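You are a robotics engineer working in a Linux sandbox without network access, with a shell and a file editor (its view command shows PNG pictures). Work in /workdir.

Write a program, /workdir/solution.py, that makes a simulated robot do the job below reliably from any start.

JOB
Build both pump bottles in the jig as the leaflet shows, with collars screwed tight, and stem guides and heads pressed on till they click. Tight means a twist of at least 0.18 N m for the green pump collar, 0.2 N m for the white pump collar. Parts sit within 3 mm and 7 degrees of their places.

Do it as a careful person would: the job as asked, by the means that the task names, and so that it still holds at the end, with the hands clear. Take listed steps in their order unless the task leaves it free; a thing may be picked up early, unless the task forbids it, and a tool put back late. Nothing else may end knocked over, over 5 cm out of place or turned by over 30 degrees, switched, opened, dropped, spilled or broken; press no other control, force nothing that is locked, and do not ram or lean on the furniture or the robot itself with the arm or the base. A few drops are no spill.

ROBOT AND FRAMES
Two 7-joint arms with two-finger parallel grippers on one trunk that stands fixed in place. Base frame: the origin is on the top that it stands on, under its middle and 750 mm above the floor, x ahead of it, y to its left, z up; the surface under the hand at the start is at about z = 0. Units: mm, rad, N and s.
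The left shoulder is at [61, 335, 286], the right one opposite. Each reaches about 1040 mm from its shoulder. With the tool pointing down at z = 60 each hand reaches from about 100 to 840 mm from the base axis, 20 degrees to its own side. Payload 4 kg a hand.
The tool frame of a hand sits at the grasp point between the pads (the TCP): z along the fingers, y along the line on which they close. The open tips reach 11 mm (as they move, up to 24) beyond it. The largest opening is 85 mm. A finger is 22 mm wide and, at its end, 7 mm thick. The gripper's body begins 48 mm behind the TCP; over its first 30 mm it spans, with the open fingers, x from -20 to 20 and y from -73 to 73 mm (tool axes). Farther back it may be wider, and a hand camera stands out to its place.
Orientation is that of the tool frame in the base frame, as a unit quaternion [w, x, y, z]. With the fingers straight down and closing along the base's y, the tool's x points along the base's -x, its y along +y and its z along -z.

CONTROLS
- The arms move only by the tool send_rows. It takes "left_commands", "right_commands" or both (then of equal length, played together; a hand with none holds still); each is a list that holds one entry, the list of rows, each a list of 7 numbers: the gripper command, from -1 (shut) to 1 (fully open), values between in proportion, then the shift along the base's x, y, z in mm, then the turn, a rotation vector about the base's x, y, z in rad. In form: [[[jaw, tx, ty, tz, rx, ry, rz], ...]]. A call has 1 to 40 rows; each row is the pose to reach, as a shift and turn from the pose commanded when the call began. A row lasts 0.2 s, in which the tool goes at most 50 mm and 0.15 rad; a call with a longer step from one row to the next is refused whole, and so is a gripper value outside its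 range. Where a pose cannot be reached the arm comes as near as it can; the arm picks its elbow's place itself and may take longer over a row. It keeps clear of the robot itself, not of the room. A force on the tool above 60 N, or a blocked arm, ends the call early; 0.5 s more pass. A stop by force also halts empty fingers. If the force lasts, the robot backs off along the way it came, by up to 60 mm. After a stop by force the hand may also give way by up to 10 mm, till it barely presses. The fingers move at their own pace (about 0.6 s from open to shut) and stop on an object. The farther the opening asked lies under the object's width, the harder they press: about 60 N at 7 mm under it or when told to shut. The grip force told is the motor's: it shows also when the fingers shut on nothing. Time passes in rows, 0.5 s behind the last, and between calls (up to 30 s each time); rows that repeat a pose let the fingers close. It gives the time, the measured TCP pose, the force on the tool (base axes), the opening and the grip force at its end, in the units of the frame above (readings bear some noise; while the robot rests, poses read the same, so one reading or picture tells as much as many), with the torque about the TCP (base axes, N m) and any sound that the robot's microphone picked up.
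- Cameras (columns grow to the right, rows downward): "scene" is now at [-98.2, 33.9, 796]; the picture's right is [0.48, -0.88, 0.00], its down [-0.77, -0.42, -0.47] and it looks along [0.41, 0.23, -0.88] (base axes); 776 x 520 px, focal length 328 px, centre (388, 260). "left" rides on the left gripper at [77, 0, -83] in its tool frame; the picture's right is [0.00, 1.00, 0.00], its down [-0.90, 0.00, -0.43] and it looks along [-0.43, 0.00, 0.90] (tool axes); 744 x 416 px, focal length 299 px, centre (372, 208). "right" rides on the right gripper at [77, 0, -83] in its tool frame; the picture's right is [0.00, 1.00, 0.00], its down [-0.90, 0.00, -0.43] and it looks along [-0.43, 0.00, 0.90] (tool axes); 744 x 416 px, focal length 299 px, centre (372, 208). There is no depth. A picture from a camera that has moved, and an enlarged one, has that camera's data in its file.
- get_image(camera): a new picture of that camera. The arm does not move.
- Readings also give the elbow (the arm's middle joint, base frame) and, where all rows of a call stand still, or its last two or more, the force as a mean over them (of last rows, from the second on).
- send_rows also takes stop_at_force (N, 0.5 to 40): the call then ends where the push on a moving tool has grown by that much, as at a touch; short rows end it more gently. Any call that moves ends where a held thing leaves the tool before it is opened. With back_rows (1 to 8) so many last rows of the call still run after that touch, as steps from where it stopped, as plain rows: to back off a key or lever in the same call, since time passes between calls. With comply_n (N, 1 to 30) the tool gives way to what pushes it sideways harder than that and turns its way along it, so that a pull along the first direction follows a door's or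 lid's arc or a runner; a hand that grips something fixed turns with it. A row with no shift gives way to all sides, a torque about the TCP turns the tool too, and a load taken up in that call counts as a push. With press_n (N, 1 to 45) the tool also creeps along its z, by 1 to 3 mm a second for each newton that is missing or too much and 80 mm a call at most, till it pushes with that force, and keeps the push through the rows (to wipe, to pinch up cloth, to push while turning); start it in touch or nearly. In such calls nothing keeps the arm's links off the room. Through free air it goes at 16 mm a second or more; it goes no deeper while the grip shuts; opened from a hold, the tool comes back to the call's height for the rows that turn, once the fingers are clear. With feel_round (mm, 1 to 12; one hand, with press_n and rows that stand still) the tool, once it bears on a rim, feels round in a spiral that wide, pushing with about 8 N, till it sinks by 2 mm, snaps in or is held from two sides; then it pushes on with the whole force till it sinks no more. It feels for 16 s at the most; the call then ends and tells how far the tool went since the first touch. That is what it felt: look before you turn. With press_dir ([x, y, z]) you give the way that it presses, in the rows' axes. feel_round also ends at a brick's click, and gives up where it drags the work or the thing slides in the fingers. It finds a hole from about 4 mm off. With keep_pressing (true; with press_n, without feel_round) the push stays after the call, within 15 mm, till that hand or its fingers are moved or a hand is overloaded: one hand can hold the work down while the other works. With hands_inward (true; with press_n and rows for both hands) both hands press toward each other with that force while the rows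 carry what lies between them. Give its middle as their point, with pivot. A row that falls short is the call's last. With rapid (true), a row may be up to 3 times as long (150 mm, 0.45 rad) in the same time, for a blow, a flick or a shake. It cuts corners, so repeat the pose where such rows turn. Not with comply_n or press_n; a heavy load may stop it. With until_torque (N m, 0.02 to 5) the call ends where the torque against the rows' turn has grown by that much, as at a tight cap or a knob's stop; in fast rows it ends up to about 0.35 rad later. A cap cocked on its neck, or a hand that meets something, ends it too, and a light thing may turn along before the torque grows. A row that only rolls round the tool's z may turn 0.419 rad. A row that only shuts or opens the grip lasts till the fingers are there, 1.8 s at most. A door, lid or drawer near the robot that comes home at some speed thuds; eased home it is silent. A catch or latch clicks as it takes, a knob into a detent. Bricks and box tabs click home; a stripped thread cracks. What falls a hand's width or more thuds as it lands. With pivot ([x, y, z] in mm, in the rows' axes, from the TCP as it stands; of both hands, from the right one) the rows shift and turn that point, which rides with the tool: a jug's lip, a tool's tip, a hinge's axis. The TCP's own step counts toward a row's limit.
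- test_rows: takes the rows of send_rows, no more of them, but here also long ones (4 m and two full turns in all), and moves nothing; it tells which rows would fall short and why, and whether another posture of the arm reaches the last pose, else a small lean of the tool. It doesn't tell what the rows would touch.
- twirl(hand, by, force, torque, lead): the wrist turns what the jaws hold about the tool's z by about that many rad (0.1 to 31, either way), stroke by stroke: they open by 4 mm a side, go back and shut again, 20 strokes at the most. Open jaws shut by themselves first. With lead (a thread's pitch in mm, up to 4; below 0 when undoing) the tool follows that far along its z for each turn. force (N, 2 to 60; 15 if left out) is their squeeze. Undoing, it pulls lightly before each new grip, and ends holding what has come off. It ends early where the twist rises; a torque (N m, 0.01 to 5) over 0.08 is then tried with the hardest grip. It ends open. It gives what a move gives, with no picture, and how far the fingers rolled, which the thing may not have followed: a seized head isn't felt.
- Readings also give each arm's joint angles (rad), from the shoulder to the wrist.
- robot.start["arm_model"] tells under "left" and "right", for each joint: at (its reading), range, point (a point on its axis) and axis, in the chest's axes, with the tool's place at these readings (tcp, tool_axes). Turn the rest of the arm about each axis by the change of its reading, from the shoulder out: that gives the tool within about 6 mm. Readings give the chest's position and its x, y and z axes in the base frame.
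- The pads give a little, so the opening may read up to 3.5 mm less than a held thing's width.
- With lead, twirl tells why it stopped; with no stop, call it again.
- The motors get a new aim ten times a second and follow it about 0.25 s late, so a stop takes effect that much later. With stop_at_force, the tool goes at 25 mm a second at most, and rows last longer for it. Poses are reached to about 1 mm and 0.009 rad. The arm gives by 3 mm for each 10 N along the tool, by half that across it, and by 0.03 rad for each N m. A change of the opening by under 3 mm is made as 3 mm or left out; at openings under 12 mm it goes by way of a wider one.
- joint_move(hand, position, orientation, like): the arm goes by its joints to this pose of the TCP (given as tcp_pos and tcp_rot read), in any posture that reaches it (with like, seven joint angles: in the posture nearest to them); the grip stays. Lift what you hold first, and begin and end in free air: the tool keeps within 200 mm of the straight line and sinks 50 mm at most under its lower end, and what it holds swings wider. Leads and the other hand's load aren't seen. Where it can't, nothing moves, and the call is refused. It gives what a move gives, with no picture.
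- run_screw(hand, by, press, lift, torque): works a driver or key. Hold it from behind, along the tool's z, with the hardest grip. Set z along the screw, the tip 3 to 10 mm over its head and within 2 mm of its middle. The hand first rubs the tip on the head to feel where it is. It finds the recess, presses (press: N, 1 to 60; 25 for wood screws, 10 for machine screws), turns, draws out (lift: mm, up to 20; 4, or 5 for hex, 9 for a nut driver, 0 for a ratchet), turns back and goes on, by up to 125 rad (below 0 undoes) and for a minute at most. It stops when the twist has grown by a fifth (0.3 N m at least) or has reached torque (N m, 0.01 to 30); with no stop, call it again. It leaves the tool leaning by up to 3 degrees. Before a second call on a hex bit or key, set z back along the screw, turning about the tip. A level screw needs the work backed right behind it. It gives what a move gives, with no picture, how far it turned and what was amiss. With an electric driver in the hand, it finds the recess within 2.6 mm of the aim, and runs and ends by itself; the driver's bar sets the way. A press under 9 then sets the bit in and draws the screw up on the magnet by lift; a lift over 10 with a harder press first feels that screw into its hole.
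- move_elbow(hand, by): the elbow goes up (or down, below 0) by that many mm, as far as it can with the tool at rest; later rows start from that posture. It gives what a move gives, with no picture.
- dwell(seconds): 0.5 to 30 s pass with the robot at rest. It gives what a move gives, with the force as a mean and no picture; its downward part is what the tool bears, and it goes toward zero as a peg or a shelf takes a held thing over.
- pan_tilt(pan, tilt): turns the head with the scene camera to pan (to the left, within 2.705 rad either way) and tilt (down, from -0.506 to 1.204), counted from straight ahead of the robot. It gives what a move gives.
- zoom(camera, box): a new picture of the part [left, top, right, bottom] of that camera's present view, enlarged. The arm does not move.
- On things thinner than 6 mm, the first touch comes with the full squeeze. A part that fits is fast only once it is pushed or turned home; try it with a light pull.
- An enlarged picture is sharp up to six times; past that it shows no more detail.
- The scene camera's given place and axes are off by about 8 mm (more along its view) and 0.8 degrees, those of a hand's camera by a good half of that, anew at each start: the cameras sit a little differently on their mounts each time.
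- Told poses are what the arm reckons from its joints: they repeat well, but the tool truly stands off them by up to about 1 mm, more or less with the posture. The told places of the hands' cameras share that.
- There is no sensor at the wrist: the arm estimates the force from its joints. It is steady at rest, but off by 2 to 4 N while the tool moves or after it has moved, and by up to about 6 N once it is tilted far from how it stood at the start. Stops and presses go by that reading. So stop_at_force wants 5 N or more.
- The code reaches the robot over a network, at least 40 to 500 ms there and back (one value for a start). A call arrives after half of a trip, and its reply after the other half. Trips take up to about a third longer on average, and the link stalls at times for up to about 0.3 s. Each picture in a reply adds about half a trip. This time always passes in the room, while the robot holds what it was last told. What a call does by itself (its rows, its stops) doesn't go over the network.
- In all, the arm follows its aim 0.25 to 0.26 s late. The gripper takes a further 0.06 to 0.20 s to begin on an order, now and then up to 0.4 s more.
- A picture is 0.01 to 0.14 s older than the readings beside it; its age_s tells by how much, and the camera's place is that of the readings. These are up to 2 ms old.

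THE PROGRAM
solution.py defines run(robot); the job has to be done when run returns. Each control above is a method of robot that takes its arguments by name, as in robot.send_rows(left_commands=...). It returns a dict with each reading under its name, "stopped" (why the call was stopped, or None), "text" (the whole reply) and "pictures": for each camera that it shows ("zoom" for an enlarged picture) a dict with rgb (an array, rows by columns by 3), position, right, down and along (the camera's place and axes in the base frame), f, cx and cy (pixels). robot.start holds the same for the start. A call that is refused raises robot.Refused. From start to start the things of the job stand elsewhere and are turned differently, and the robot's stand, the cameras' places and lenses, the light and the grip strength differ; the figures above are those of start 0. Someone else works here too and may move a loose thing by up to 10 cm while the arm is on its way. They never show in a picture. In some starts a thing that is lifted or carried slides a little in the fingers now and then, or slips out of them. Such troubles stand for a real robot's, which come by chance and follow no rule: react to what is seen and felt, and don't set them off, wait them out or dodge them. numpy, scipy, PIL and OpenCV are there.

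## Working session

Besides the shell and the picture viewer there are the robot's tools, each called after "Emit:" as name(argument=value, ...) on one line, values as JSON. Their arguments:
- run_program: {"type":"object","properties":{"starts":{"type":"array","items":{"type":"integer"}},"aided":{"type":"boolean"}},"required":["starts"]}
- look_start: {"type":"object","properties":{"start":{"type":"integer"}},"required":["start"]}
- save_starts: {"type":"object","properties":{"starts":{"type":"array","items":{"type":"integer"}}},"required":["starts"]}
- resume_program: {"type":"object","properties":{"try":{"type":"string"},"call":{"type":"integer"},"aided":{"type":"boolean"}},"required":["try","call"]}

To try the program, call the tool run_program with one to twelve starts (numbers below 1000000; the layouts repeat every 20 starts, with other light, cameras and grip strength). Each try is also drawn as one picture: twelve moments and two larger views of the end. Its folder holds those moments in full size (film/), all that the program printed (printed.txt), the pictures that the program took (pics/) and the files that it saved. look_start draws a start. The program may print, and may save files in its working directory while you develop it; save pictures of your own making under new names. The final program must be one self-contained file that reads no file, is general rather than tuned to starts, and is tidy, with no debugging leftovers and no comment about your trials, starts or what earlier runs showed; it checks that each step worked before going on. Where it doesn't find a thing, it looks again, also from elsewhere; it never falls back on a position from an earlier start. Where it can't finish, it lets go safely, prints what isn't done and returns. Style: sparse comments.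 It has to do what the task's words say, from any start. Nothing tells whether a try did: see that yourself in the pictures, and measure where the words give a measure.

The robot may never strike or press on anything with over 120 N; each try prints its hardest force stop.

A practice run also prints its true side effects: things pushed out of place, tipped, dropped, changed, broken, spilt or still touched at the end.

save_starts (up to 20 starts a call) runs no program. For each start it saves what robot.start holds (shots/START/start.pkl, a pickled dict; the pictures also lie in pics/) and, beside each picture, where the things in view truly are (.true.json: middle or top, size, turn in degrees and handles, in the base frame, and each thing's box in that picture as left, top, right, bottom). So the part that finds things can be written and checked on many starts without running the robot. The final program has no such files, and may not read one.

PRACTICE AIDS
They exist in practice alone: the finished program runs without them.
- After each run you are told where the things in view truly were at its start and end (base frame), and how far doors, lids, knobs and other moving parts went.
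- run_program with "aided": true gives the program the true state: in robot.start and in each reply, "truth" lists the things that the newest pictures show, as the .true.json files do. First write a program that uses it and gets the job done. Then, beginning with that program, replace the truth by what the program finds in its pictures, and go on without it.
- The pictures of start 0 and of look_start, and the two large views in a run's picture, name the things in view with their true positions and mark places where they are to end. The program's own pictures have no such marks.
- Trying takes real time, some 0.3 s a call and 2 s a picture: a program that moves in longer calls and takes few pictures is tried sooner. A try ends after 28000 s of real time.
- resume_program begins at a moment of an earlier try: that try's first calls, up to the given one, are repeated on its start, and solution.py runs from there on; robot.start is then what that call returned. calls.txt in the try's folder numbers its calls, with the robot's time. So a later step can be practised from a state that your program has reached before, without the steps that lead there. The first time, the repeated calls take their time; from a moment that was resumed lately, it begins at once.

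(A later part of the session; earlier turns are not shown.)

```bash
cd /workdir; cat src/a_geom.py; cat src/b_view.py
```

```text
"""Builds both pump bottles in the jig, following the leaflet."""
import itertools

import cv2
import numpy as np
from scipy import ndimage
from scipy.optimize import least_squares
from scipy.spatial.transform import Rotation

UP = np.array([0., 0., 1.])


class Trouble(Exception):
    """A step did not go as planned."""


# ---------------------------------------------------------------- geometry

def vec(*values):
    return np.array(values, float)


def norm(v):
    return np.linalg.norm(v, axis=-1)


def unit(v):
    return v / np.maximum(norm(v), 1e-9)[..., None]


def heading(angle):
    return np.stack([np.cos(angle), np.sin(angle), 0 * np.asarray(angle)], -1)


def turn(rotvec):
    rotvec = np.asarray(rotvec, float)
    return Rotation.from_rotvec(rotvec.reshape(-1, 3)).as_matrix().reshape(rotvec.shape + (3,))


def about(axis, angle):
    return turn(np.asarray(angle, float)[..., None] * np.eye(3)[axis])


def rotvec(R):
    return Rotation.from_matrix(R).as_rotvec()


def swing(a, b):
    """The smallest turn that takes direction a to direction b."""
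    cross = np.cross(a, b)
    return turn(unit(cross + 1e-7 * vec(1, 0, 0)) * np.arctan2(norm(cross), (a * b).sum(-1))[..., None])


def lean(axis):
    return np.arccos(np.clip(axis[..., 2], -1, 1))


def wrap(angle):
    return (angle + np.pi) % (2 * np.pi) - np.pi


def grid(*axes):
    return np.stack(np.meshgrid(*axes, indexing='ij'), -1).astype(float)


def apply(R, v):
    return (R @ v[..., None])[..., 0]


def outside(q):
    return norm(np.maximum(q, 0)) + np.minimum(q.max(-1), 0)


class Box:
    def __init__(self, centre, R, half):
        self.centre, self.R, self.half = centre, R, vec(*half)
        self.size = norm(self.half)

    def distance(self, X):
        return outside(abs((X - self.centre) @ self.R) - self.half)

    def hides(self, eye, X):
        """Whether the box lies between the eye and each point."""
        start, ray = (eye - self.centre) @ self.R, (X - eye) @ self.R + 1e-9
        a, b = (-self.half - start) / ray, (self.half - start) / ray
        return np.maximum(np.minimum(a, b).max(-1), 0) < np.minimum(np.maximum(a, b).min(-1), 1)


class Rod:
    """A cylinder from a to b, grown all round by pad."""

    def __init__(self, a, b, radius, pad=0.):
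        self.centre, self.axis, self.half = (a + b) / 2, unit(b - a), norm(b - a) / 2
        self.radius, self.pad = radius, pad
        self.size = np.hypot(self.half, radius) + pad

    def distance(self, X):
        d = X - self.centre
        along = d @ self.axis
        across = np.sqrt(np.maximum((d * d).sum(-1) - along ** 2, 0))
        return outside(np.stack([across - self.radius, abs(along) - self.half], -1)) - self.pad


def clearance(X, radii, solids, cap=25.):
    """Least distance of each set of spheres (..., n, 3) from the solids."""
    flat, r = X.reshape(-1, 3), np.broadcast_to(radii, X.shape[:-1]).ravel()
    least = np.full(len(flat), cap)
    square = (flat * flat).sum(1)
    for s in solids:
        near = np.flatnonzero(square - 2 * flat @ s.centre + s.centre @ s.centre < (s.size + r + cap) ** 2)
        least[near] = np.minimum(least[near], s.distance(flat[near]) - r[near])
    return least.reshape(X.shape[:-1]).min(-1)


# ---------------------------------------------------------------- the arms' shape and reach

UPPER_ARM, FOREARM, HAND = 420.8, 314.4, 309.5
SHOULDER = {'left': vec(60, 330, 285.8), 'right': vec(60, -330, 285.8)}
JOINT_SIGNS = {'left': vec(-1, 1, 1, 1, 1, 1, 1), 'right': vec(1, 1, -1, 1, -1, 1, -1)}
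PAD_HALF = 11.


def tip_reach(gap):
    return np.sqrt(57.15 ** 2 - (gap / 2 - 5.85) ** 2) - 32.85


def finger_points(gap):
    tip = tip_reach(gap)
    section = [(0, 0), (7, 0), (0, 8), (7, 8), (14, 8), (0, 18), (14, 18), (0, 28), (14, 28)]
    return np.array([(x, side * (gap / 2 + y), tip - z)
                     for x in (-PAD_HALF, -4, 4, PAD_HALF) for side in (-1, 1) for y, z in section])


def hand_spheres(gap):
    """Centres in the tool frame and radii, margins included."""
    link, knuckle = vec(gap / 2 + 19, tip_reach(gap) - 48), vec(48 + gap / 12, -66 - gap / 5)
    paired = [(0, *link, 20), (0, *(link + knuckle) / 2, 21), (0, *knuckle, 23), (0, 12, -68, 25), (58, 22, -145, 31)]
    single = [(0, 0, -105, 44), (0, 0, -145, 44), (-41, 0, -92, 27), (-41, 0, -112, 27), (77, 0, -94, 30)]
    single += [(0, 0, -z, 50) for z in (190, 230, 270, HAND)]
    rows = np.array(single + paired + [(x, -y, z, r) for x, y, z, r in paired])
    return rows[:, :3], rows[:, 3]


def arm_spheres(side, elbow, wrist):
    upper = [SHOULDER[side] + f * (elbow - SHOULDER[side]) for f in (.4, .6, .8, 1)]
    lower = [elbow + f * (wrist - elbow) for f in (.25, .5, .75)]
    return np.stack(upper + lower, -2), vec(55, 55, 60, 68, 58, 50, 50)


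def forward(side, u):
    """Tool place, tool axes, elbow and wrist for joint angles u."""
    upper = about(2, u[..., 0]) @ about(1, u[..., 1])
    lower = upper @ about(2, u[..., 2]) @ about(1, u[..., 3])
    R = lower @ about(2, u[..., 4]) @ about(1, u[..., 5]) @ about(2, u[..., 6] - np.pi)
    elbow = SHOULDER[side] + UPPER_ARM * upper[..., 2]
    wrist = elbow + FOREARM * lower[..., 2]
    return wrist + HAND * R[..., 2], R, elbow, wrist


def inverse(side, p, R, swivel):
    """Joint angles with the elbow swung to the left by swivel, and the margin to the arm's limits in mm."""
    w = p - HAND * R[..., 2] - SHOULDER[side]
    d = norm(w)
    along = (d * d + UPPER_ARM ** 2 - FOREARM ** 2) / (2 * d)
    out = np.sqrt(np.maximum(UPPER_ARM ** 2 - along ** 2, 1))
    left = unit(np.cross(UP, w))
    e = along[..., None] * unit(w) + out[..., None] * (np.cos(swivel) * np.cross(unit(w), left) + np.sin(swivel) * left)
    back = np.where((unit(e[..., :2]) * unit(w[..., :2])).sum(-1) < -.3, -1, 1)
    u1, u2 = np.arctan2(back * e[..., 1], back * e[..., 0]), back * lean(unit(e))
    upper = about(2, u1) @ about(1, u2)
    f = unit(apply(upper.swapaxes(-1, -2), w - e))
    u3, u4 = np.arctan2(f[..., 1], f[..., 0]), lean(f)
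    M = (upper @ about(2, u3) @ about(1, u4)).swapaxes(-1, -2) @ R @ about(2, np.pi)
    flip = np.where(abs(np.arctan2(M[..., 1, 2], M[..., 0, 2])) > 2.2, -1, 1)
    u5, u6 = np.arctan2(flip * M[..., 1, 2], flip * M[..., 0, 2]), flip * lean(M[..., 2])
    u7 = np.arctan2(flip * M[..., 2, 1], -flip * M[..., 2, 0])
    u = np.stack([u1, u2, u3, u4, u5, u6, u7], -1)
    joints = (vec(2.6, 2.1, 2.6, 9, 2.6, 1.95, 2.9) - abs(u)).min(-1)
    return u, np.minimum.reduce([d - 246, 730 - d, 100 * joints, 100 * (abs(u6) - .2)])


# ---------------------------------------------------------------- pictures

class View:
    """A picture with its camera's corrected place and axes."""

    def __init__(self, picture, correction=np.zeros(6)):
        self.rgb = np.asarray(picture['rgb'])
        self.height, self.width = self.rgb.shape[:2]
        self.f = picture['f']
        self.middle = vec(picture['cx'] - .5, picture['cy'] - .5)
        axes = np.stack([picture['right'], picture['down'], picture['along']], 1)
        self.told = vec(*picture['position']), Rotation.from_matrix(axes).as_matrix()
        self.correct(correction)

    def correct(self, correction):
        place, axes = self.told
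        self.eye, self.axes = place + axes @ correction[:3], axes @ turn(correction[3:] / 100)

    def project(self, X):
        q = (X - self.eye) @ self.axes
        return q[..., :2] / np.maximum(q[..., 2:], 1) * self.f + self.middle

    def scale(self, X):
        """Pixels to the millimetre at X."""
        return self.f / np.maximum((X - self.eye) @ self.axes[:, 2], 1)

    def on_plane(self, uv, z):
        ray = np.concatenate([(uv - self.middle) / self.f, np.ones(uv.shape[:-1] + (1,))], -1) @ self.axes.T
        return self.eye + ray * ((z - self.eye[2]) / ray[..., 2:])

    def shows(self, uv, border=3):
        return ((uv > border) & (uv < vec(self.width, self.height) - 1 - border)).all(-1)

    def rectified(self, X):
        return sample(self.rgb, self.project(X)).astype(np.float32)


def sample(image, uv):
    flat = uv.reshape(-1, 2).astype(np.float32)
    count = len(flat)
    flat = np.pad(flat, ((0, -count % 512), (0, 0))).reshape(-1, 512, 2)
    values = cv2.remap(image, flat, None, cv2.INTER_LINEAR, borderMode=cv2.BORDER_REPLICATE)
    return values.reshape(-1, *image.shape[2:])[:count].reshape(uv.shape[:-1] + image.shape[2:])


def tones(rgb):
    """Log brightness, redness and blueness."""
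    r, g, b = np.moveaxis(np.log(rgb.astype(np.float32) + 8), -1, 0)
    return np.stack([(r + g + b) / 3, r - g, b - g], -1)


def peak_offset(values, index):
    rows = np.arange(len(values))
    index = np.clip(index, 1, values.shape[1] - 2)
    a, b, c = (values[rows, index + k] for k in (-1, 0, 1))
    return index + np.clip(.5 * (a - c) / np.minimum(a - 2 * b + c, -1e-9), -1, 1)


# ---------------------------------------------------------------- the jig and the room round it

JIG_TOP, RING_RADIUS, SOCKET_SPACING = 32., 40., 94.


def find_rings(view, centre, reach, step):
    """Rough centres of the blue and the orange ring, or None."""
    span = np.arange(-reach, reach, step)
    X = grid(centre[0] + span, centre[1] + span, [JIG_TOP])[:, :, 0]
    rgb = view.rectified(X)
    blue = (rgb[..., 2] - rgb[..., 0]) / (rgb.sum(-1) + 30) * view.shows(view.project(X))
    radius = norm(grid(*[np.arange(-(48 // step), 48 // step + 1) * step] * 2))
    band, round_it = (abs(radius - 36.5) < 3), (abs(radius - 44) < 2.5) | (abs(radius - 29.5) < 2)
    kernel = (band / band.sum() - round_it / round_it.sum()).astype(np.float32)
    response = cv2.filter2D(blue.astype(np.float32), -1, kernel)

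    def peaks(r):
        at = np.argwhere((r == ndimage.maximum_filter(r, 7)) & (r > .025))
        return [(r[i, j], X[i, j]) for i, j in at]
    pairs = [(min(a, b), A, B) for a, A in peaks(response) for b, B in peaks(-response)
             if abs(norm(A - B) - SOCKET_SPACING) < 7]
    return np.array(max(pairs, key=lambda pair: pair[0])[1:]) if pairs else None


def ring_edge(view, centre, reach=3.):
    """Pixels on the outer edge of a coloured ring."""
    rays, radii = heading(np.linspace(0, 2 * np.pi, 90, endpoint=False)), RING_RADIUS + np.linspace(-reach, reach, 61)
    bright = view.rectified(centre + rays[:, None] * radii[:, None]).sum(-1)
    slope = ndimage.gaussian_filter1d(bright, 3, axis=1, order=1, mode='nearest')
    best = slope.argmax(1)
    uv = view.project(centre + rays * np.interp(peak_offset(slope, best), np.arange(61), radii)[:, None])
    strength = slope.max(1)
    return uv[view.shows(uv) & (strength > .5 * np.median(strength)) & (best > 2) & (best < 58)]


def fit_rings(views, rough, correction=None):
    """Socket centres from the rings' edges; without a correction given, the camera's is fitted too."""
    edges = [[ring_edge(view, c) for c in centres] for view, centres in zip(views, rough)]
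    blue, orange = np.mean(rough, 0)
    start = [*(blue + orange)[:2] / 2, np.arctan2(*(blue - orange)[1::-1]), RING_RADIUS]

    def sockets(x):
        return vec(x[0], x[1], JIG_TOP) + np.outer([.5, -.5], SOCKET_SPACING * heading(x[2]))

    def misfit(x):
        parts = [x[4:] / vec(20, 20, 20, 4, 4, 4) if correction is None else []]
        for view, rings in zip(views, edges):
            view.correct(x[4:] if correction is None else correction)
            parts += [norm(view.on_plane(uv, JIG_TOP) - c) - x[3] for uv, c in zip(rings, sockets(x))]
        return np.concatenate(parts)
    x = np.array(start + [0.] * (6 if correction is None else 0))
    for scale in (2., .15):
        x = least_squares(misfit, x, loss='soft_l1', f_scale=scale).x
    return sockets(x), x[4:], np.median(abs(misfit(x)))


def best_border(view, score, origins, directions, length):
    """Of the given lines on the table, the one across which score rises most (toward the line's left)."""
    along = np.linspace(*length, 60)[:, None]
    best = -np.inf, None, None
    for direction in directions:
        left = np.cross(UP, direction)
        line = origins[:, None, None] + (along * direction)[:, None] + vec(-11, -5, 5, 11)[:, None] * left
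        values = score(tones(view.rectified(line)))
        rise = np.maximum(values[..., 2:].min(-1) - values[..., :2].max(-1), 0).mean(1)
        rise = ndimage.gaussian_filter1d(rise, 1.5)
        best = max(best, (rise.max(), origins[rise.argmax()], left), key=lambda b: b[0])
    return best


def room_borders(view, jig):
    """The foot lines of the wall and of the leaflet, each as a point and the way into it."""
    def not_wood(t):
        return 1 - np.clip((t[..., 1] - t[..., 2] - .3) / .2, 0, 1)
    foot = vec(jig[0], jig[1], 0)
    wall = best_border(view, not_wood, foot + np.outer(np.arange(250, 600, 2), [0, 1, 0]),
                       heading(np.radians(np.arange(-4, 5))), (100, 480))
    leaflet = best_border(view, lambda t: not_wood(t) * (t[..., 0] > 4.2), foot + np.outer(np.arange(150, 450, 2), [1, 0, 0]),
                          heading(np.radians(np.arange(-110, -69, 2))), (-90, 230))
    return wall, leaflet
```

```bash
cd /workdir; cat dev/base.py; cat dev/e7.py dev/e8.py dev/e9.py; cat tmp/t1.py; cat tmp/o.sh tmp/mont.py
```

```text
import numpy as np, cv2, pickle, time
from scipy.spatial.transform import Rotation as Ro
np.set_printoptions(precision=2,suppress=True,linewidth=200)
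R0=np.diag([-1.,1,-1])
SH={'left':np.array([60.,330]),'right':np.array([60.,-330])}
def rv(v): return Ro.from_rotvec(v).as_matrix()
def ori(psi,tilt=(0,0)): return rv([tilt[0],tilt[1],0])@rv([0,0,psi])@R0
def quat(q): return Ro.from_quat(list(q[1:])+[q[0]]).as_matrix()
class Bot:
    def __init__(s,robot):
        s.r=robot; s.last=dict(robot.start); s.log=[]
        s.jaw={h:s.last[h+'_finger_gap'] for h in SH}
        s.truth={}
    def upd(s,r):
        s.last.update(r); return r
    def pos(s,h): return np.array(s.last[h+'_tcp_pos'],float)
    def rot(s,h): return quat(s.last[h+'_tcp_rot'])
    def par(s,h):
        R=s.rot(h); z=R[:,2]; ax=np.cross([0,0,-1],z); n=np.linalg.norm(ax)
        t=ax/max(n,1e-9)*np.arctan2(n,-z[2])
        M=rv(-t)@R@R0.T; psi=np.arctan2(M[1,0],M[0,0])
        w=s.pos(h)-309.5*z; az=np.arctan2(w[1]-SH[h][1],w[0]-SH[h][0])
        j7=s.last[h+'_joint angles'][6]*(1 if h=='right' else -1)
        g=j7-np.pi+az
        psi+=2*np.pi*np.round((g-psi)/2/np.pi)
        return psi,t[:2]
    def rows(s,h,rows,**k):
        return s.upd(s.r.send_rows(**{h+'_commands':[[[float(v) for v in r] for r in rows]]},**k))
    def J(s,h): return float(np.clip(s.jaw[h]/42.5-1,-1,1))
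    def move(s,h,p,psi=None,tilt=None,gap=None,step=45,turn=.14,**k):
        if gap is not None: s.jaw[h]=gap
        p=np.array(p,float)
        while True:
            a,t=s.par(h); p0=s.pos(h); Rs=s.rot(h)
            b=a if psi is None else psi; u=t if tilt is None else np.array(tilt,float)
            ang=np.hypot(b-a,np.linalg.norm(u-t))
            n=max(1,int(np.ceil(max(np.linalg.norm(p-p0)/step,ang/turn))))
            m=min(n,38,int(2.8/max(ang/n,1e-6)))
            rows=[[s.J(h),*((p-p0)*i/n),*Ro.from_matrix(ori(a+(b-a)*i/n,t+(u-t)*i/n)@Rs.T).as_rotvec()] for i in range(1,m+1)]
            r=s.rows(h,rows,**k)
            if m==n or r['stopped']: return r
    def grip(s,h,gap):
        s.jaw[h]=gap
        return s.rows(h,[[s.J(h),0,0,0,0,0,0]]*2)
    def shot(s,cam,P=None,half=None,tag=''):
        if P is None:
            r=s.r.get_image(camera=cam); pic=r['pictures'][cam]
        else:
            if cam=='scene':
                if not hasattr(s,'sc'): s.sc=s.r.get_image(camera='scene')['pictures']['scene']
                c=s.sc; C=np.stack([c['right'],c['down'],c['along']],1); o=c['position']; f=c['f']; W,H=776,520
            else:
                R=s.rot(cam); C=R@np.array([[0,1,0],[-.9033,0,-.429],[-.429,0,.9033]]).T; o=s.pos(cam)+R@[77,0,-83]; f=298.6; W,H=744,416
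            q=C.T@(np.array(P,float)-o); u=W/2+f*q[0]/q[2]; v=H/2+f*q[1]/q[2]
            hh=min(H/2,max(H/12,f*half/q[2])); hw=hh*W/H
            u=np.clip(u,hw,W-hw); v=np.clip(v,hh,H-hh)
            r=s.r.zoom(camera=cam,box=[float(u-hw),float(v-hh),float(u+hw),float(v+hh)]); pic=r['pictures']['zoom']
        s.log.append(dict(tag=tag,cam=cam,pic=dict(pic),truth=r.get('truth'),state={k:v for k,v in s.last.items() if k not in('pictures','truth','arm_model')}))
        s.lasttruth=r.get('truth')
        return pic
    def save(s): pickle.dump(s.log,open('log.pkl','wb'))
    def show(s,h,t=''):
        L=s.last
        print(t,h,'t',L['time'],'pos',L[h+'_tcp_pos'],'par',np.round(s.par(h)[0],3),np.round(s.par(h)[1],3),'F',L[h+'_ft_force'],'T',L[h+'_wrist_torque'],'gap',L[h+'_finger_gap'],L[h+'_grasp_force'],'E',np.round(L[h+'_elbow']),'q',L[h+'_joint angles'],'stop',L['stopped'])
        x=[l for l in L['text'].split('\n') if not l.startswith(('left_','right_','time','chest','head pan')) and 'joints allow' not in l]
        if x: print('    TEXT:',x)
def go(b):
    b.jaw['left']=0; b.jaw['right']=0
    S=np.array([277.8,297.])
    def roll(h,d,dz=0,hold=0,turn=.41,**k):
        n=int(np.ceil(abs(d)/turn))
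        rows=[[b.J(h),0,0,dz*i/n,0,0,d*i/n] for i in range(1,n+1)]
        r=b.rows(h,rows+rows[-1:]*hold,**k); b.show(h,'roll'); return r
    def tr(h,tag='tw',z=135):
        b.shot(h,[*S,z],35,tag); print('   ',[(t['name'][-6:],t['centre'],t['yaw'],t['foot_top_z']) for t in b.lasttruth if abs(t['centre'][0]-278)<8 and abs(t['centre'][1]-297)<25])
    h='right'
    b.grip(h,42); B=Arm(b,h); B.t=np.zeros(2); B.z(215); B.mv([300,120,220])
    A=Arm(b,'left'); b.grip('left',80); A.mv(A.p-b.rot('left')[:,2]*55); A.mv(A.p+[0,0,70]); A.jm([420,480,300],-2.2); b.show('left','away')
    def pick(name,P,zt,gap,psi,up):
        B.jm([*P,zt+100],psi); b.grip(h,gap); B.z(zt+24); b.grip(h,0); b.show(h,name+' grip'); B.z(up); b.shot(h,B.p-[0,0,22],30,name+'hand')
    pick('guide',(412,85),11.5,34,-.3,220)
    B.jm([*S,215],-1.57); B.z(201); tr(h,'gpre',165)
    B.z(160,step=5,stop_at_force=6); b.show(h,'touch'); tr(h,'gtouch')
    for f in (10,20,30,40):
        r=b.rows(h,[[-1,0,0,0,0,0,0]]*5,press_n=f,keep_pressing=True); b.show(h,'press%d'%f); tr(h,'gp')
        if 'click' in r['text']: break
    b.rows(h,[[-1,0,0,.3*b.last['right_ft_force'][2],0,0,0]]); b.grip(h,34); B.sync(); B.t=np.zeros(2); B.z(215); tr(h,'gpost',150)
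    pick('head',(452,24.5),24,34,-1.57,230)
    B.jm([*S,225],-1.57); B.z(210); tr(h,'hpre',170)
    B.z(175,step=5,stop_at_force=6); b.show(h,'touch'); tr(h,'htouch',170)
    for f in (10,20,30,40):
        r=b.rows(h,[[-1,0,0,0,0,0,0]]*5,press_n=f,keep_pressing=True); b.show(h,'press%d'%f); tr(h,'hp',160)
        if 'click' in r['text']: break
    b.rows(h,[[-1,0,0,.3*b.last['right_ft_force'][2],0,0,0]]); b.show(h,'ease'); b.grip(h,36); B.sync(); B.t=np.zeros(2); B.z(240); tr(h,'hpost',165); b.shot('scene',[*S,120],100,'sc')
def go(b):
    b.jaw['left']=80; b.jaw['right']=0
    S=np.array([277.8,297.]); h='right'
    def tr(h,tag='tw',z=135):
        b.shot(h,[*S,z],35,tag); print('   ',[(t['name'][-6:],t['centre'],t['yaw'],t['foot_top_z']) for t in b.lasttruth if abs(t['centre'][0]-278)<8 and abs(t['centre'][1]-297)<25 and t['centre'][2]>130])
    B=Arm(b,h); B.t=np.zeros(2); d=np.array([278.2,295.])
    B.mv([*d,204]); B.z(188,step=3,stop_at_force=5); b.show(h,'touch'); tr(h,'ht',170)
    u=np.array([.33,.94]); f0=0
    for f in (10,18,26,34,42):
        e=d-b.pos(h)[:2]-u*.07*(f-f0); f0=f
        r=b.rows(h,[[-1,*(e*min(1,i/3)),0,0,0,0] for i in range(1,6)],press_n=f,keep_pressing=True); b.show(h,'press%d'%f); tr(h,'hp',160)
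        if 'heard' in r['text']: break
    b.rows(h,[[-1,*(u*.07*f),.3*b.last['right_ft_force'][2],0,0,0]]); b.show(h,'ease'); b.grip(h,36); B=Arm(b,h); B.t=np.zeros(2); B.z(240); tr(h,'hpost',165); b.shot('scene',[*S,150],50,'sc')
def go(b):
    t0=time.time()
    A=Arm(b,'left'); B=Arm(b,'right')
    B.jm([380,-50,330],-np.pi/2,(1.2,0)); b.show('right')
    for psi in (-np.pi/2,-np.pi):
        A.jm([380,200,190],psi); b.show('left')
        for g in ((85,40,14) if psi>-2 else (14,)):
            b.grip('left',g); b.shot('right',[380,200,280],135,'g%d'%g)
    A.jm([430,480,300],-2.5)
    B.jm([250,230,220],-1.5); b.show('right')
    for p in ((280,347,200),(280,347,165),(280,347,143),(230,347,200),(230,347,230),(280,297,290)):
        print(p,b.r.test_rows(right_commands=[[[1,*map(float,np.array(p,float)-B.p),0,0,0]]])['text'][:300])
    print('real',t0,time.time())
import pickle,time
exec(open('src/a_geom.py').read()+open('src/b_view.py').read())
np.set_printoptions(precision=2,suppress=True,linewidth=200)
for i in range(20):
    st=pickle.load(open(f'shots/{i}/start.pkl','rb')); v=View(st['pictures']['scene']); t=time.time()
    r=find_rings(v,vec(300,100,0),500,2.); J=r.mean(0)
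    w,l=room_borders(v,J)
    print(i,r[:,:2].ravel(),'wall %.2f'%w[0],w[1][1]-r[0,1],w[2][:2],'leaf %.2f'%l[0],l[1][0],l[2][:2],round(time.time()-t,2), [round(st['pictures'][k]['f'],1) for k in st['pictures']])
    for h in SHOULDER:
        q=Rotation.from_quat(np.roll(st[h+'_tcp_rot'],-1)).as_matrix(); u=vec(*st[h+'_joint angles'])*JOINT_SIGNS[h]; p,R,E,W=forward(h,u); vv=View(st['pictures'][h])
        if i<3: print('   ',p-st[h+'_tcp_pos'],norm(rotvec(R@q.T)),E-st[h+'_elbow'],q.T@(vv.eye-st[h+'_tcp_pos']),rotvec(q.T@vv.axes))
u=np.random.uniform(-1,1,(5,7))+[0,1,0,1.3,0,1,0]; p,R,E,W=forward('left',u); u2,m=inverse('left',p,R,.3); p2,R2,_,_=forward('left',u2); print(abs(p-p2).max(),abs(R-R2).max(),m)
L=pickle.load(open('runs/003_start19/log.pkl','rb'))
for tag in('calL','calR'):
    V=[View(l['pic']) for l in L if l['tag']==tag]; ro=[find_rings(v,vec(278,250,0),130,1.) for v in V]; k=[i for i in range(len(V)) if ro[i] is not None]
    t=time.time(); print(k,*fit_rings([V[i] for i in k],[ro[i] for i in k]),time.time()-t)
R=$(ls -d /workdir/runs/* | tail -1); echo $R; sed -e 's/ q \[.*\] stop/ stop/' -e 's/; the commanded pose now lies.*//' $R/out.txt | cut -c1-${1:-420}; tail -1 $R/calls.txt
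import pickle,cv2,numpy as np,sys,glob,re
R=sorted(glob.glob('runs/*'))[-1] if len(sys.argv)<3 else sys.argv[2]
L=pickle.load(open(R+'/log.pkl','rb'))
a=[]
for l in L:
    if re.search(sys.argv[1],l['tag']):
        im=l['pic']['rgb'][:,:,::-1]; H,W=im.shape[:2]; im=cv2.resize(im[:,(W-H)//2:(W+H)//2],(320,320),interpolation=cv2.INTER_AREA); im=cv2.convertScaleAbs(im,alpha=1.3); cv2.putText(im,l['tag'],(4,16),0,.5,(0,255,255)); a.append(im)
n=min(5,len(a))
while len(a)%n: a.append(0*a[0])
cv2.imwrite('tmp/a.png',np.vstack([np.hstack(a[i:i+n]) for i in range(0,len(a),n)]))
```

```bash
cd /workdir; cat tmp/all.txt
```

```text
0 [432.6, 452.8, 279.1] [375.3, 24.8, 278.8] [0.503, 1.08]
   dust cap [644, 531, 108] -106.0 0
   empty blue bottle [312, 334, 61] 77.0 0
   green pump collar [312, -25, 9] 109.0 0
   green pump head [667, 449, 160] None None
   green pump swivel [667, 446, 136] None None
   green spout head [348, 52, 23] -87.0 0
   green stem guide [306, 98, 12] 3.0 0
   pump chamber [323, 415, 78] 0.0 0
   pump chamber [323, 485, 78] 0.0 0
   pump piston [131, 119, 33] -24.0 0
   pump piston [216, 50, 33] 152.0 0
   pump spring [226, -14, 15] -84.0 0
   pump spring [273, 36, 21] 19.0 0
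   white pump collar [266, 96, 15] 3.0 0
   white spout head [345, 112, 23] -87.0 0
   white stem guide [215, 110, 12] 175.0 0
1 [375.4, 502.1, 363.6] [376.2, -0.5, 359.7] [0.33, 1.002]
   empty blue bottle [323, 394, 67] -155.0 0
   empty brown bottle [354, 500, 67] 81.0 0
   green pump collar [260, -10, 13] -82.0 15
   green spout head [433, -32, 11] 42.0 0
   green stem guide [255, 122, 12] 11.0 0
   pump chamber [435, 397, 78] -3.0 0
   pump chamber [438, 467, 78] -3.0 0
   pump piston [346, 48, 33] -108.0 0
   pump piston [363, 4, 33] 42.0 0
   pump spring [280, 28, 21] -1.0 0
   pump spring [320, -15, 7] 179.0 90
   valve ball [240, 28, 17] -1.0 0
   valve ball [240, 88, 17] -1.0 0
   white pump collar [360, 87, 15] -1.0 0
   white spout head [429, 115, 17] -167.0 0
   white stem guide [400, 27, 12] -1.0 0
2 [422.3, 477.6, 310.7] [371.7, 53.9, 281.3] [0.714, 0.993]
   empty blue bottle [233, 429, 67] -110.0 0
   empty brown bottle [376, 510, 67] 167.0 0
   green pump collar [372, 25, 15] 0.0 0
   green spout head [365, -25, 11] 157.0 0
   green stem guide [421, 39, 12] -15.0 0
   pump chamber [414, 403, 78] -11.0 0
   pump chamber [427, 471, 78] -11.0 0
   pump piston [332, 25, 35] 0.0 0
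   pump piston [451, -24, 27] -95.0 0
   pump spring [234, -15, 15] -153.0 0
   pump spring [240, 145, 7] 0.0 90
   valve ball [252, 25, 17] 0.0 0
   valve ball [252, 85, 17] 0.0 0
   white pump collar [370, 129, 14] -23.0 19
   white spout head [452, 97, 23] -90.0 0
   white stem guide [304, 96, 12] 142.0 0
3 [347.6, 490.2, 364.0] [376.0, 18.0, 315.3] [0.496, 1.038]
   empty blue bottle [405, 377, 61] -163.0 0
   empty brown bottle [257, 508, 67] 17.0 0
   green pump collar [322, 75, 15] 0.0 0
   green spout head [238, 14, 11] 95.0 0
   green stem guide [362, 135, 12] 0.0 0
   pump chamber [373, 465, 78] 0.0 0
   pump chamber [373, 535, 78] 0.0 0
   pump piston [189, 39, 27] 24.0 0
   pump piston [360, 101, 33] 83.0 0
   pump spring [236, 187, 7] 0.0 90
   pump spring [261, 113, 21] 76.0 0
   valve ball [202, 75, 17] 0.0 0
   valve ball [202, 135, 17] 0.0 0
   white pump collar [322, 135, 15] 0.0 0
   white spout head [404, 168, 11] 89.0 0
   white stem guide [326, 33, 6] -82.0 0
4 [378.3, 501.0, 336.4] [371.1, 64.2, 323.6] [0.38, 0.998]
   empty blue bottle [230, 406, 67] -128.0 0
   empty brown bottle [338, 513, 67] 85.0 0
   green pump collar [300, 129, 13] -173.0 18
   green spout head [452, 37, 23] -90.0 0
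   green stem guide [371, 114, 12] 86.0 0
   pump chamber [406, 486, 78] 2.0 0
   pump chamber [409, 417, 78] 2.0 0
   pump piston [249, 115, 33] -92.0 0
   pump piston [344, -21, 27] 175.0 0
   pump spring [327, 49, 21] -125.0 0
   pump spring [395, 38, 21] -92.0 0
   valve ball [252, 25, 17] 0.0 0
   valve ball [252, 85, 17] 0.0 0
   white pump collar [308, -7, 14] 2.0 21
   white spout head [452, 97, 23] -90.0 0
   white stem guide [395, -18, 6] 32.0 0
5 [423.5, 340.5, 346.3] [454.1, -74.1, 299.5] [0.41, 0.958]
   empty blue bottle [169, 313, 65] 175.0 12
   empty brown bottle [207, 398, 67] 91.0 0
   green pump collar [397, -122, 9] -145.0 0
   green spout head [393, -61, 23] -94.0 0
   green stem guide [357, -10, 12] -4.0 0
   pink spray button [502, -345, 106] None None
   pump chamber [365, 385, 78] 5.0 0
   pump chamber [371, 315, 78] 5.0 0
   pump leaflet [571, -2, 133] -99.0 0
   pump piston [221, -31, 33] 98.0 0
   pump piston [257, -27, 33] 29.0 0
   pump spring [237, -114, 15] 134.0 0
   pump spring [244, 20, 21] 53.0 0
   white pump collar [317, -8, 15] -4.0 0
   white spout head [397, -1, 23] -94.0 0
   white stem guide [310, -46, 12] -94.0 0
6 [496.9, 468.3, 323.0] [375.6, -14.2, 299.3] [0.401, 1.007]
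   empty blue bottle [221, 449, 65] -163.0 11
   empty brown bottle [328, 487, 67] 0.0 0
   green pump collar [361, -8, 14] 43.0 21
   green spout head [452, 37, 23] -90.0 0
   green stem guide [412, 85, 12] 0.0 0
   pump chamber [423, 415, 78] 0.0 0
   pump chamber [423, 485, 78] 0.0 0
   pump piston [280, 144, 21] -73.0 47
   pump piston [308, 27, 33] -21.0 0
   pump spring [232, 59, 21] 165.0 0
   pump spring [440, -21, 7] 179.0 90
   valve ball [252, 25, 17] 0.0 0
   valve ball [252, 85, 17] 0.0 0
   white pump collar [372, 85, 15] 0.0 0
   white spout head [452, 97, 23] -90.0 0
   white stem guide [412, 25, 12] 0.0 0
7 [418.4, 466.6, 337.1] [375.3, 27.7, 352.6] [0.377, 1.04]
   chamber board [296, 451, 64] -96.0 0
   empty blue bottle [199, 401, 67] -79.0 0
   empty brown bottle [245, 495, 67] 82.0 0
   green pump collar [204, -25, 9] -62.0 0
   green pump head [704, 450, 160] None None
   green spout head [402, 37, 23] -90.0 0
   green stem guide [282, 84, 12] 2.0 0
   pump chamber [367, 408, 78] -6.0 0
   pump chamber [374, 478, 78] -6.0 0
   pump piston [276, 118, 33] 178.0 0
   pump piston [303, 28, 33] 111.0 0
   pump spring [268, 10, 21] 40.0 0
   pump spring [307, -19, 7] -177.0 90
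   white pump collar [322, 85, 15] 0.0 0
   white spout head [242, 91, 17] 89.0 0
   white stem guide [346, -7, 10] -92.0 24
8 [489.5, 539.6, 300.4] [376.0, 14.4, 338.1] [0.613, 0.873]
   empty blue bottle [220, 433, 64] -176.0 11
   empty brown bottle [346, 495, 67] 102.0 0
   green pump collar [380, 128, 14] 21.0 20
   green spout head [446, -30, 11] 101.0 0
   green stem guide [317, -19, 6] 40.0 0
   pump chamber [423, 415, 78] 0.0 0
   pump chamber [423, 485, 78] 0.0 0
   pump piston [285, 144, 21] 114.0 47
   pump piston [332, 25, 35] 0.0 0
   pump spring [322, 138, 7] 5.0 90
   pump spring [369, -18, 15] 59.0 0
   valve ball [252, 25, 17] 0.0 0
   valve ball [252, 85, 17] 0.0 0
   white pump collar [236, -11, 13] -104.0 14
   white spout head [420, 47, 17] -49.0 0
   white stem guide [331, 65, 12] -175.0 0
9 [390.5, 490.7, 363.2] [375.7, 5.1, 261.2] [0.672, 1.091]
   empty blue bottle [247, 389, 67] 93.0 0
   empty brown bottle [279, 469, 67] -12.0 0
   green pump collar [372, 25, 15] 0.0 0
   green spout head [311, 36, 17] -1.0 0
   green stem guide [294, 126, 11] 167.0 26
   pump chamber [429, 489, 78] 1.0 0
   pump chamber [430, 419, 78] 1.0 0
   pump piston [273, -13, 27] 150.0 0
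   pump piston [360, 127, 27] -153.0 0
   pump spring [231, 59, 21] -47.0 0
   pump spring [413, 74, 21] -19.0 0
   valve ball [252, 25, 17] 0.0 0
   valve ball [252, 85, 17] 0.0 0
   white pump collar [372, 85, 15] 0.0 0
   white spout head [452, 97, 23] -90.0 0
   white stem guide [351, -26, 6] -101.0 0
10 [415.4, 537.3, 264.1] [374.2, 39.2, 325.5] [0.48, 0.885]
   empty blue bottle [354, 446, 67] 164.0 0
   empty brown bottle [335, 525, 67] 3.0 0
   green pump collar [434, 27, 9] -86.0 0
   green spout head [452, 87, 23] -90.0 0
   green stem guide [412, 135, 12] 0.0 0
   pump chamber [430, 528, 78] 3.0 0
   pump chamber [434, 458, 78] 3.0 0
   pump piston [271, 184, 6] 109.0 97
   pump piston [370, 167, 33] -31.0 0
   pump spring [261, 25, 15] 98.0 0
   pump spring [404, 190, 7] 0.0 90
   valve ball [252, 75, 17] 0.0 0
   valve ball [252, 135, 17] 0.0 0
   white pump collar [322, 35, 12] -168.0 14
   white spout head [325, 92, 17] -20.0 0
   white stem guide [379, 41, 10] -34.0 21
11 [455.5, 432.1, 352.8] [375.4, 27.0, 267.5] [0.71, 0.997]
   empty blue bottle [243, 440, 67] 150.0 0
   empty brown bottle [340, 497, 67] 131.0 0
   green pump collar [302, 44, 15] -76.0 0
   green spout head [452, 37, 23] -90.0 0
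   green stem guide [347, -6, 11] -168.0 29
   pump chamber [408, 491, 78] 3.0 0
   pump chamber [411, 421, 78] 3.0 0
   pump piston [388, 0, 33] 147.0 0
   pump piston [447, -25, 27] 7.0 0
   pump spring [286, -12, 15] 102.0 0
   pump spring [405, 139, 7] -1.0 90
   valve ball [252, 25, 17] 0.0 0
   valve ball [252, 85, 17] 0.0 0
   white pump collar [294, 129, 13] -9.0 18
   white spout head [452, 97, 23] -90.0 0
   white stem guide [354, 127, 10] -87.0 24
12 [382.9, 496.6, 364.0] [373.2, 45.9, 277.7] [0.827, 1.201]
   empty blue bottle [235, 394, 67] -26.0 0
   empty brown bottle [244, 492, 67] -51.0 0
   green pump collar [245, -22, 9] 48.0 0
   green spout head [204, 47, 17] -71.0 0
   green stem guide [156, -25, 6] -116.0 0
   pump chamber [304, 401, 78] -5.0 0
   pump chamber [310, 471, 78] -5.0 0
   pump leaflet [539, 121, 133] -76.0 0
   pump parts board [252, 60, 10] -90.0 0
   pump piston [136, 128, 27] -18.0 0
   pump piston [307, 16, 33] -52.0 0
   pump spring [249, 63, 21] -125.0 0
   pump spring [268, 138, 7] -8.0 90
   white pump collar [309, 62, 15] -170.0 0
   white spout head [323, 124, 17] -62.0 0
   white stem guide [319, -28, 6] 25.0 0
13 [427.2, 458.7, 313.3] [373.9, 37.3, 315.8] [0.428, 0.998]
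   empty blue bottle [310, 413, 67] -108.0 0
   empty brown bottle [227, 495, 67] -98.0 0
   green pump collar [335, -18, 9] -26.0 0
   green spout head [452, 37, 23] -90.0 0
   green stem guide [404, -22, 6] -162.0 0
   pump chamber [395, 495, 78] 2.0 0
   pump chamber [397, 425, 78] 2.0 0
   pump piston [247, 145, 22] 63.0 44
   pump piston [283, -12, 27] -108.0 0
   pump spring [316, 61, 21] 133.0 0
   pump spring [362, 121, 21] 17.0 0
   valve ball [252, 25, 17] 0.0 0
   valve ball [252, 85, 17] 0.0 0
   white pump collar [368, 32, 15] 168.0 0
   white spout head [452, 97, 23] -90.0 0
   white stem guide [412, 25, 12] 0.0 0
14 [431.0, 490.8, 276.6] [375.3, 25.6, 290.1] [0.735, 0.969]
   empty blue bottle [415, 339, 61] 87.0 0
   empty brown bottle [323, 468, 67] 16.0 0
   green pump collar [323, 49, 15] -80.0 0
   green spout head [452, 37, 23] -90.0 0
   green stem guide [412, 85, 12] 0.0 0
   pump chamber [423, 415, 78] 0.0 0
   pump chamber [423, 485, 78] 0.0 0
   pump piston [248, 52, 33] -66.0 0
   pump piston [316, 144, 21] -143.0 47
   pump spring [279, 4, 21] -102.0 0
   pump spring [292, 85, 21] 0.0 0
   valve ball [252, 25, 17] 0.0 0
   valve ball [252, 85, 17] 0.0 0
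   white pump collar [363, 105, 15] -59.0 0
   white spout head [394, -20, 11] 94.0 0
   white stem guide [411, 128, 10] -86.0 23
15 [378.6, 495.7, 364.0] [370.8, 63.5, 234.1] [0.606, 1.051]
   empty blue bottle [232, 415, 67] 94.0 0
   empty brown bottle [251, 510, 67] 78.0 0
   green pump collar [447, -22, 9] 155.0 0
   green spout head [452, 37, 23] -90.0 0
   green stem guide [412, 85, 12] 0.0 0
   pump chamber [345, 410, 78] -9.0 0
   pump chamber [356, 480, 78] -9.0 0
   pump piston [302, -27, 27] 10.0 0
   pump piston [375, 16, 33] 161.0 0
   pump spring [236, 112, 21] 115.0 0
   pump spring [322, 7, 21] -160.0 0
   valve ball [252, 25, 17] 0.0 0
   valve ball [252, 85, 17] 0.0 0
   white pump collar [230, -19, 9] 53.0 0
   white spout head [332, 114, 17] -112.0 0
   white stem guide [420, 128, 10] -116.0 22
16 [424.7, 461.0, 308.1] [373.6, 43.9, 339.5] [0.702, 1.091]
   empty blue bottle [235, 436, 64] 132.0 11
   empty brown bottle [377, 489, 67] 68.0 0
   green pump collar [405, 52, 15] -96.0 0
   green spout head [452, 37, 23] -90.0 0
   green stem guide [379, 128, 10] 88.0 21
   pump chamber [436, 412, 78] -5.0 0
   pump chamber [443, 481, 78] -5.0 0
   pump piston [325, 55, 33] 71.0 0
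   pump piston [445, 101, 33] -169.0 0
   pump spring [323, -9, 15] -167.0 0
   pump spring [359, -15, 15] 4.0 0
   valve ball [252, 25, 17] 0.0 0
   valve ball [252, 85, 17] 0.0 0
   white pump collar [308, 100, 15] 71.0 0
   white spout head [410, -32, 11] 116.0 0
   white stem guide [272, -27, 6] 170.0 0
17 [435.0, 417.7, 318.0] [375.3, 21.8, 262.9] [0.553, 0.853]
   empty blue bottle [280, 423, 67] -5.0 0
   empty brown bottle [335, 492, 67] -5.0 0
   green pump collar [337, -25, 9] 174.0 0
   green spout head [452, 37, 23] -90.0 0
   green stem guide [373, 57, 12] 169.0 0
   pump chamber [424, 413, 78] -5.0 0
   pump chamber [430, 483, 78] -5.0 0
   pump piston [301, 37, 33] -54.0 0
   pump piston [338, 54, 33] -86.0 0
   pump spring [245, 53, 21] 25.0 0
   pump spring [290, -25, 15] -103.0 0
   valve ball [252, 25, 17] 0.0 0
   valve ball [252, 85, 17] 0.0 0
   white pump collar [334, 126, 14] -2.0 23
   white spout head [452, 97, 23] -90.0 0
   white stem guide [391, 117, 12] -69.0 0
18 [412.5, 538.6, 364.0] [376.5, 4.4, 263.2] [0.37, 1.012]
   empty blue bottle [346, 406, 67] 176.0 0
   empty brown bottle [305, 515, 67] -150.0 0
   green pump collar [345, 54, 15] -10.0 0
   green spout head [448, 58, 23] -86.0 0
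   green stem guide [289, 2, 10] 28.0 23
   pump chamber [404, 406, 78] -7.0 0
   pump chamber [412, 475, 78] -7.0 0
   pump parts board [347, 74, 10] -86.0 0
   pump piston [302, 62, 33] -40.0 0
   pump piston [403, -23, 27] -126.0 0
   pump spring [298, 99, 21] -86.0 0
   pump spring [452, -27, 15] -158.0 0
   valve ball [249, 32, 17] 4.0 0
   white pump collar [337, 123, 15] -41.0 0
   white spout head [444, 118, 23] -86.0 0
   white stem guide [392, 98, 12] 69.0 0
19 [456.5, 481.6, 281.5] [377.0, -1.0, 341.9] [0.4, 0.949]
   empty blue bottle [238, 424, 67] -7.0 0
   empty brown bottle [234, 508, 67] -25.0 0
   green pump collar [372, 25, 15] 0.0 0
   green spout head [452, 37, 23] -90.0 0
   green stem guide [412, 85, 12] 0.0 0
   pump chamber [382, 408, 78] -7.0 0
   pump chamber [390, 478, 78] -7.0 0
   pump piston [322, 58, 33] 148.0 0
   pump piston [337, 127, 27] 39.0 0
   pump spring [279, 69, 21] -128.0 0
   pump spring [325, -14, 15] 59.0 0
   valve ball [252, 25, 17] 0.0 0
   valve ball [252, 85, 17] 0.0 0
   white pump collar [372, 85, 15] 0.0 0
   white spout head [452, 97, 23] -90.0 0
   white stem guide [448, -23, 6] 114.0 0
```

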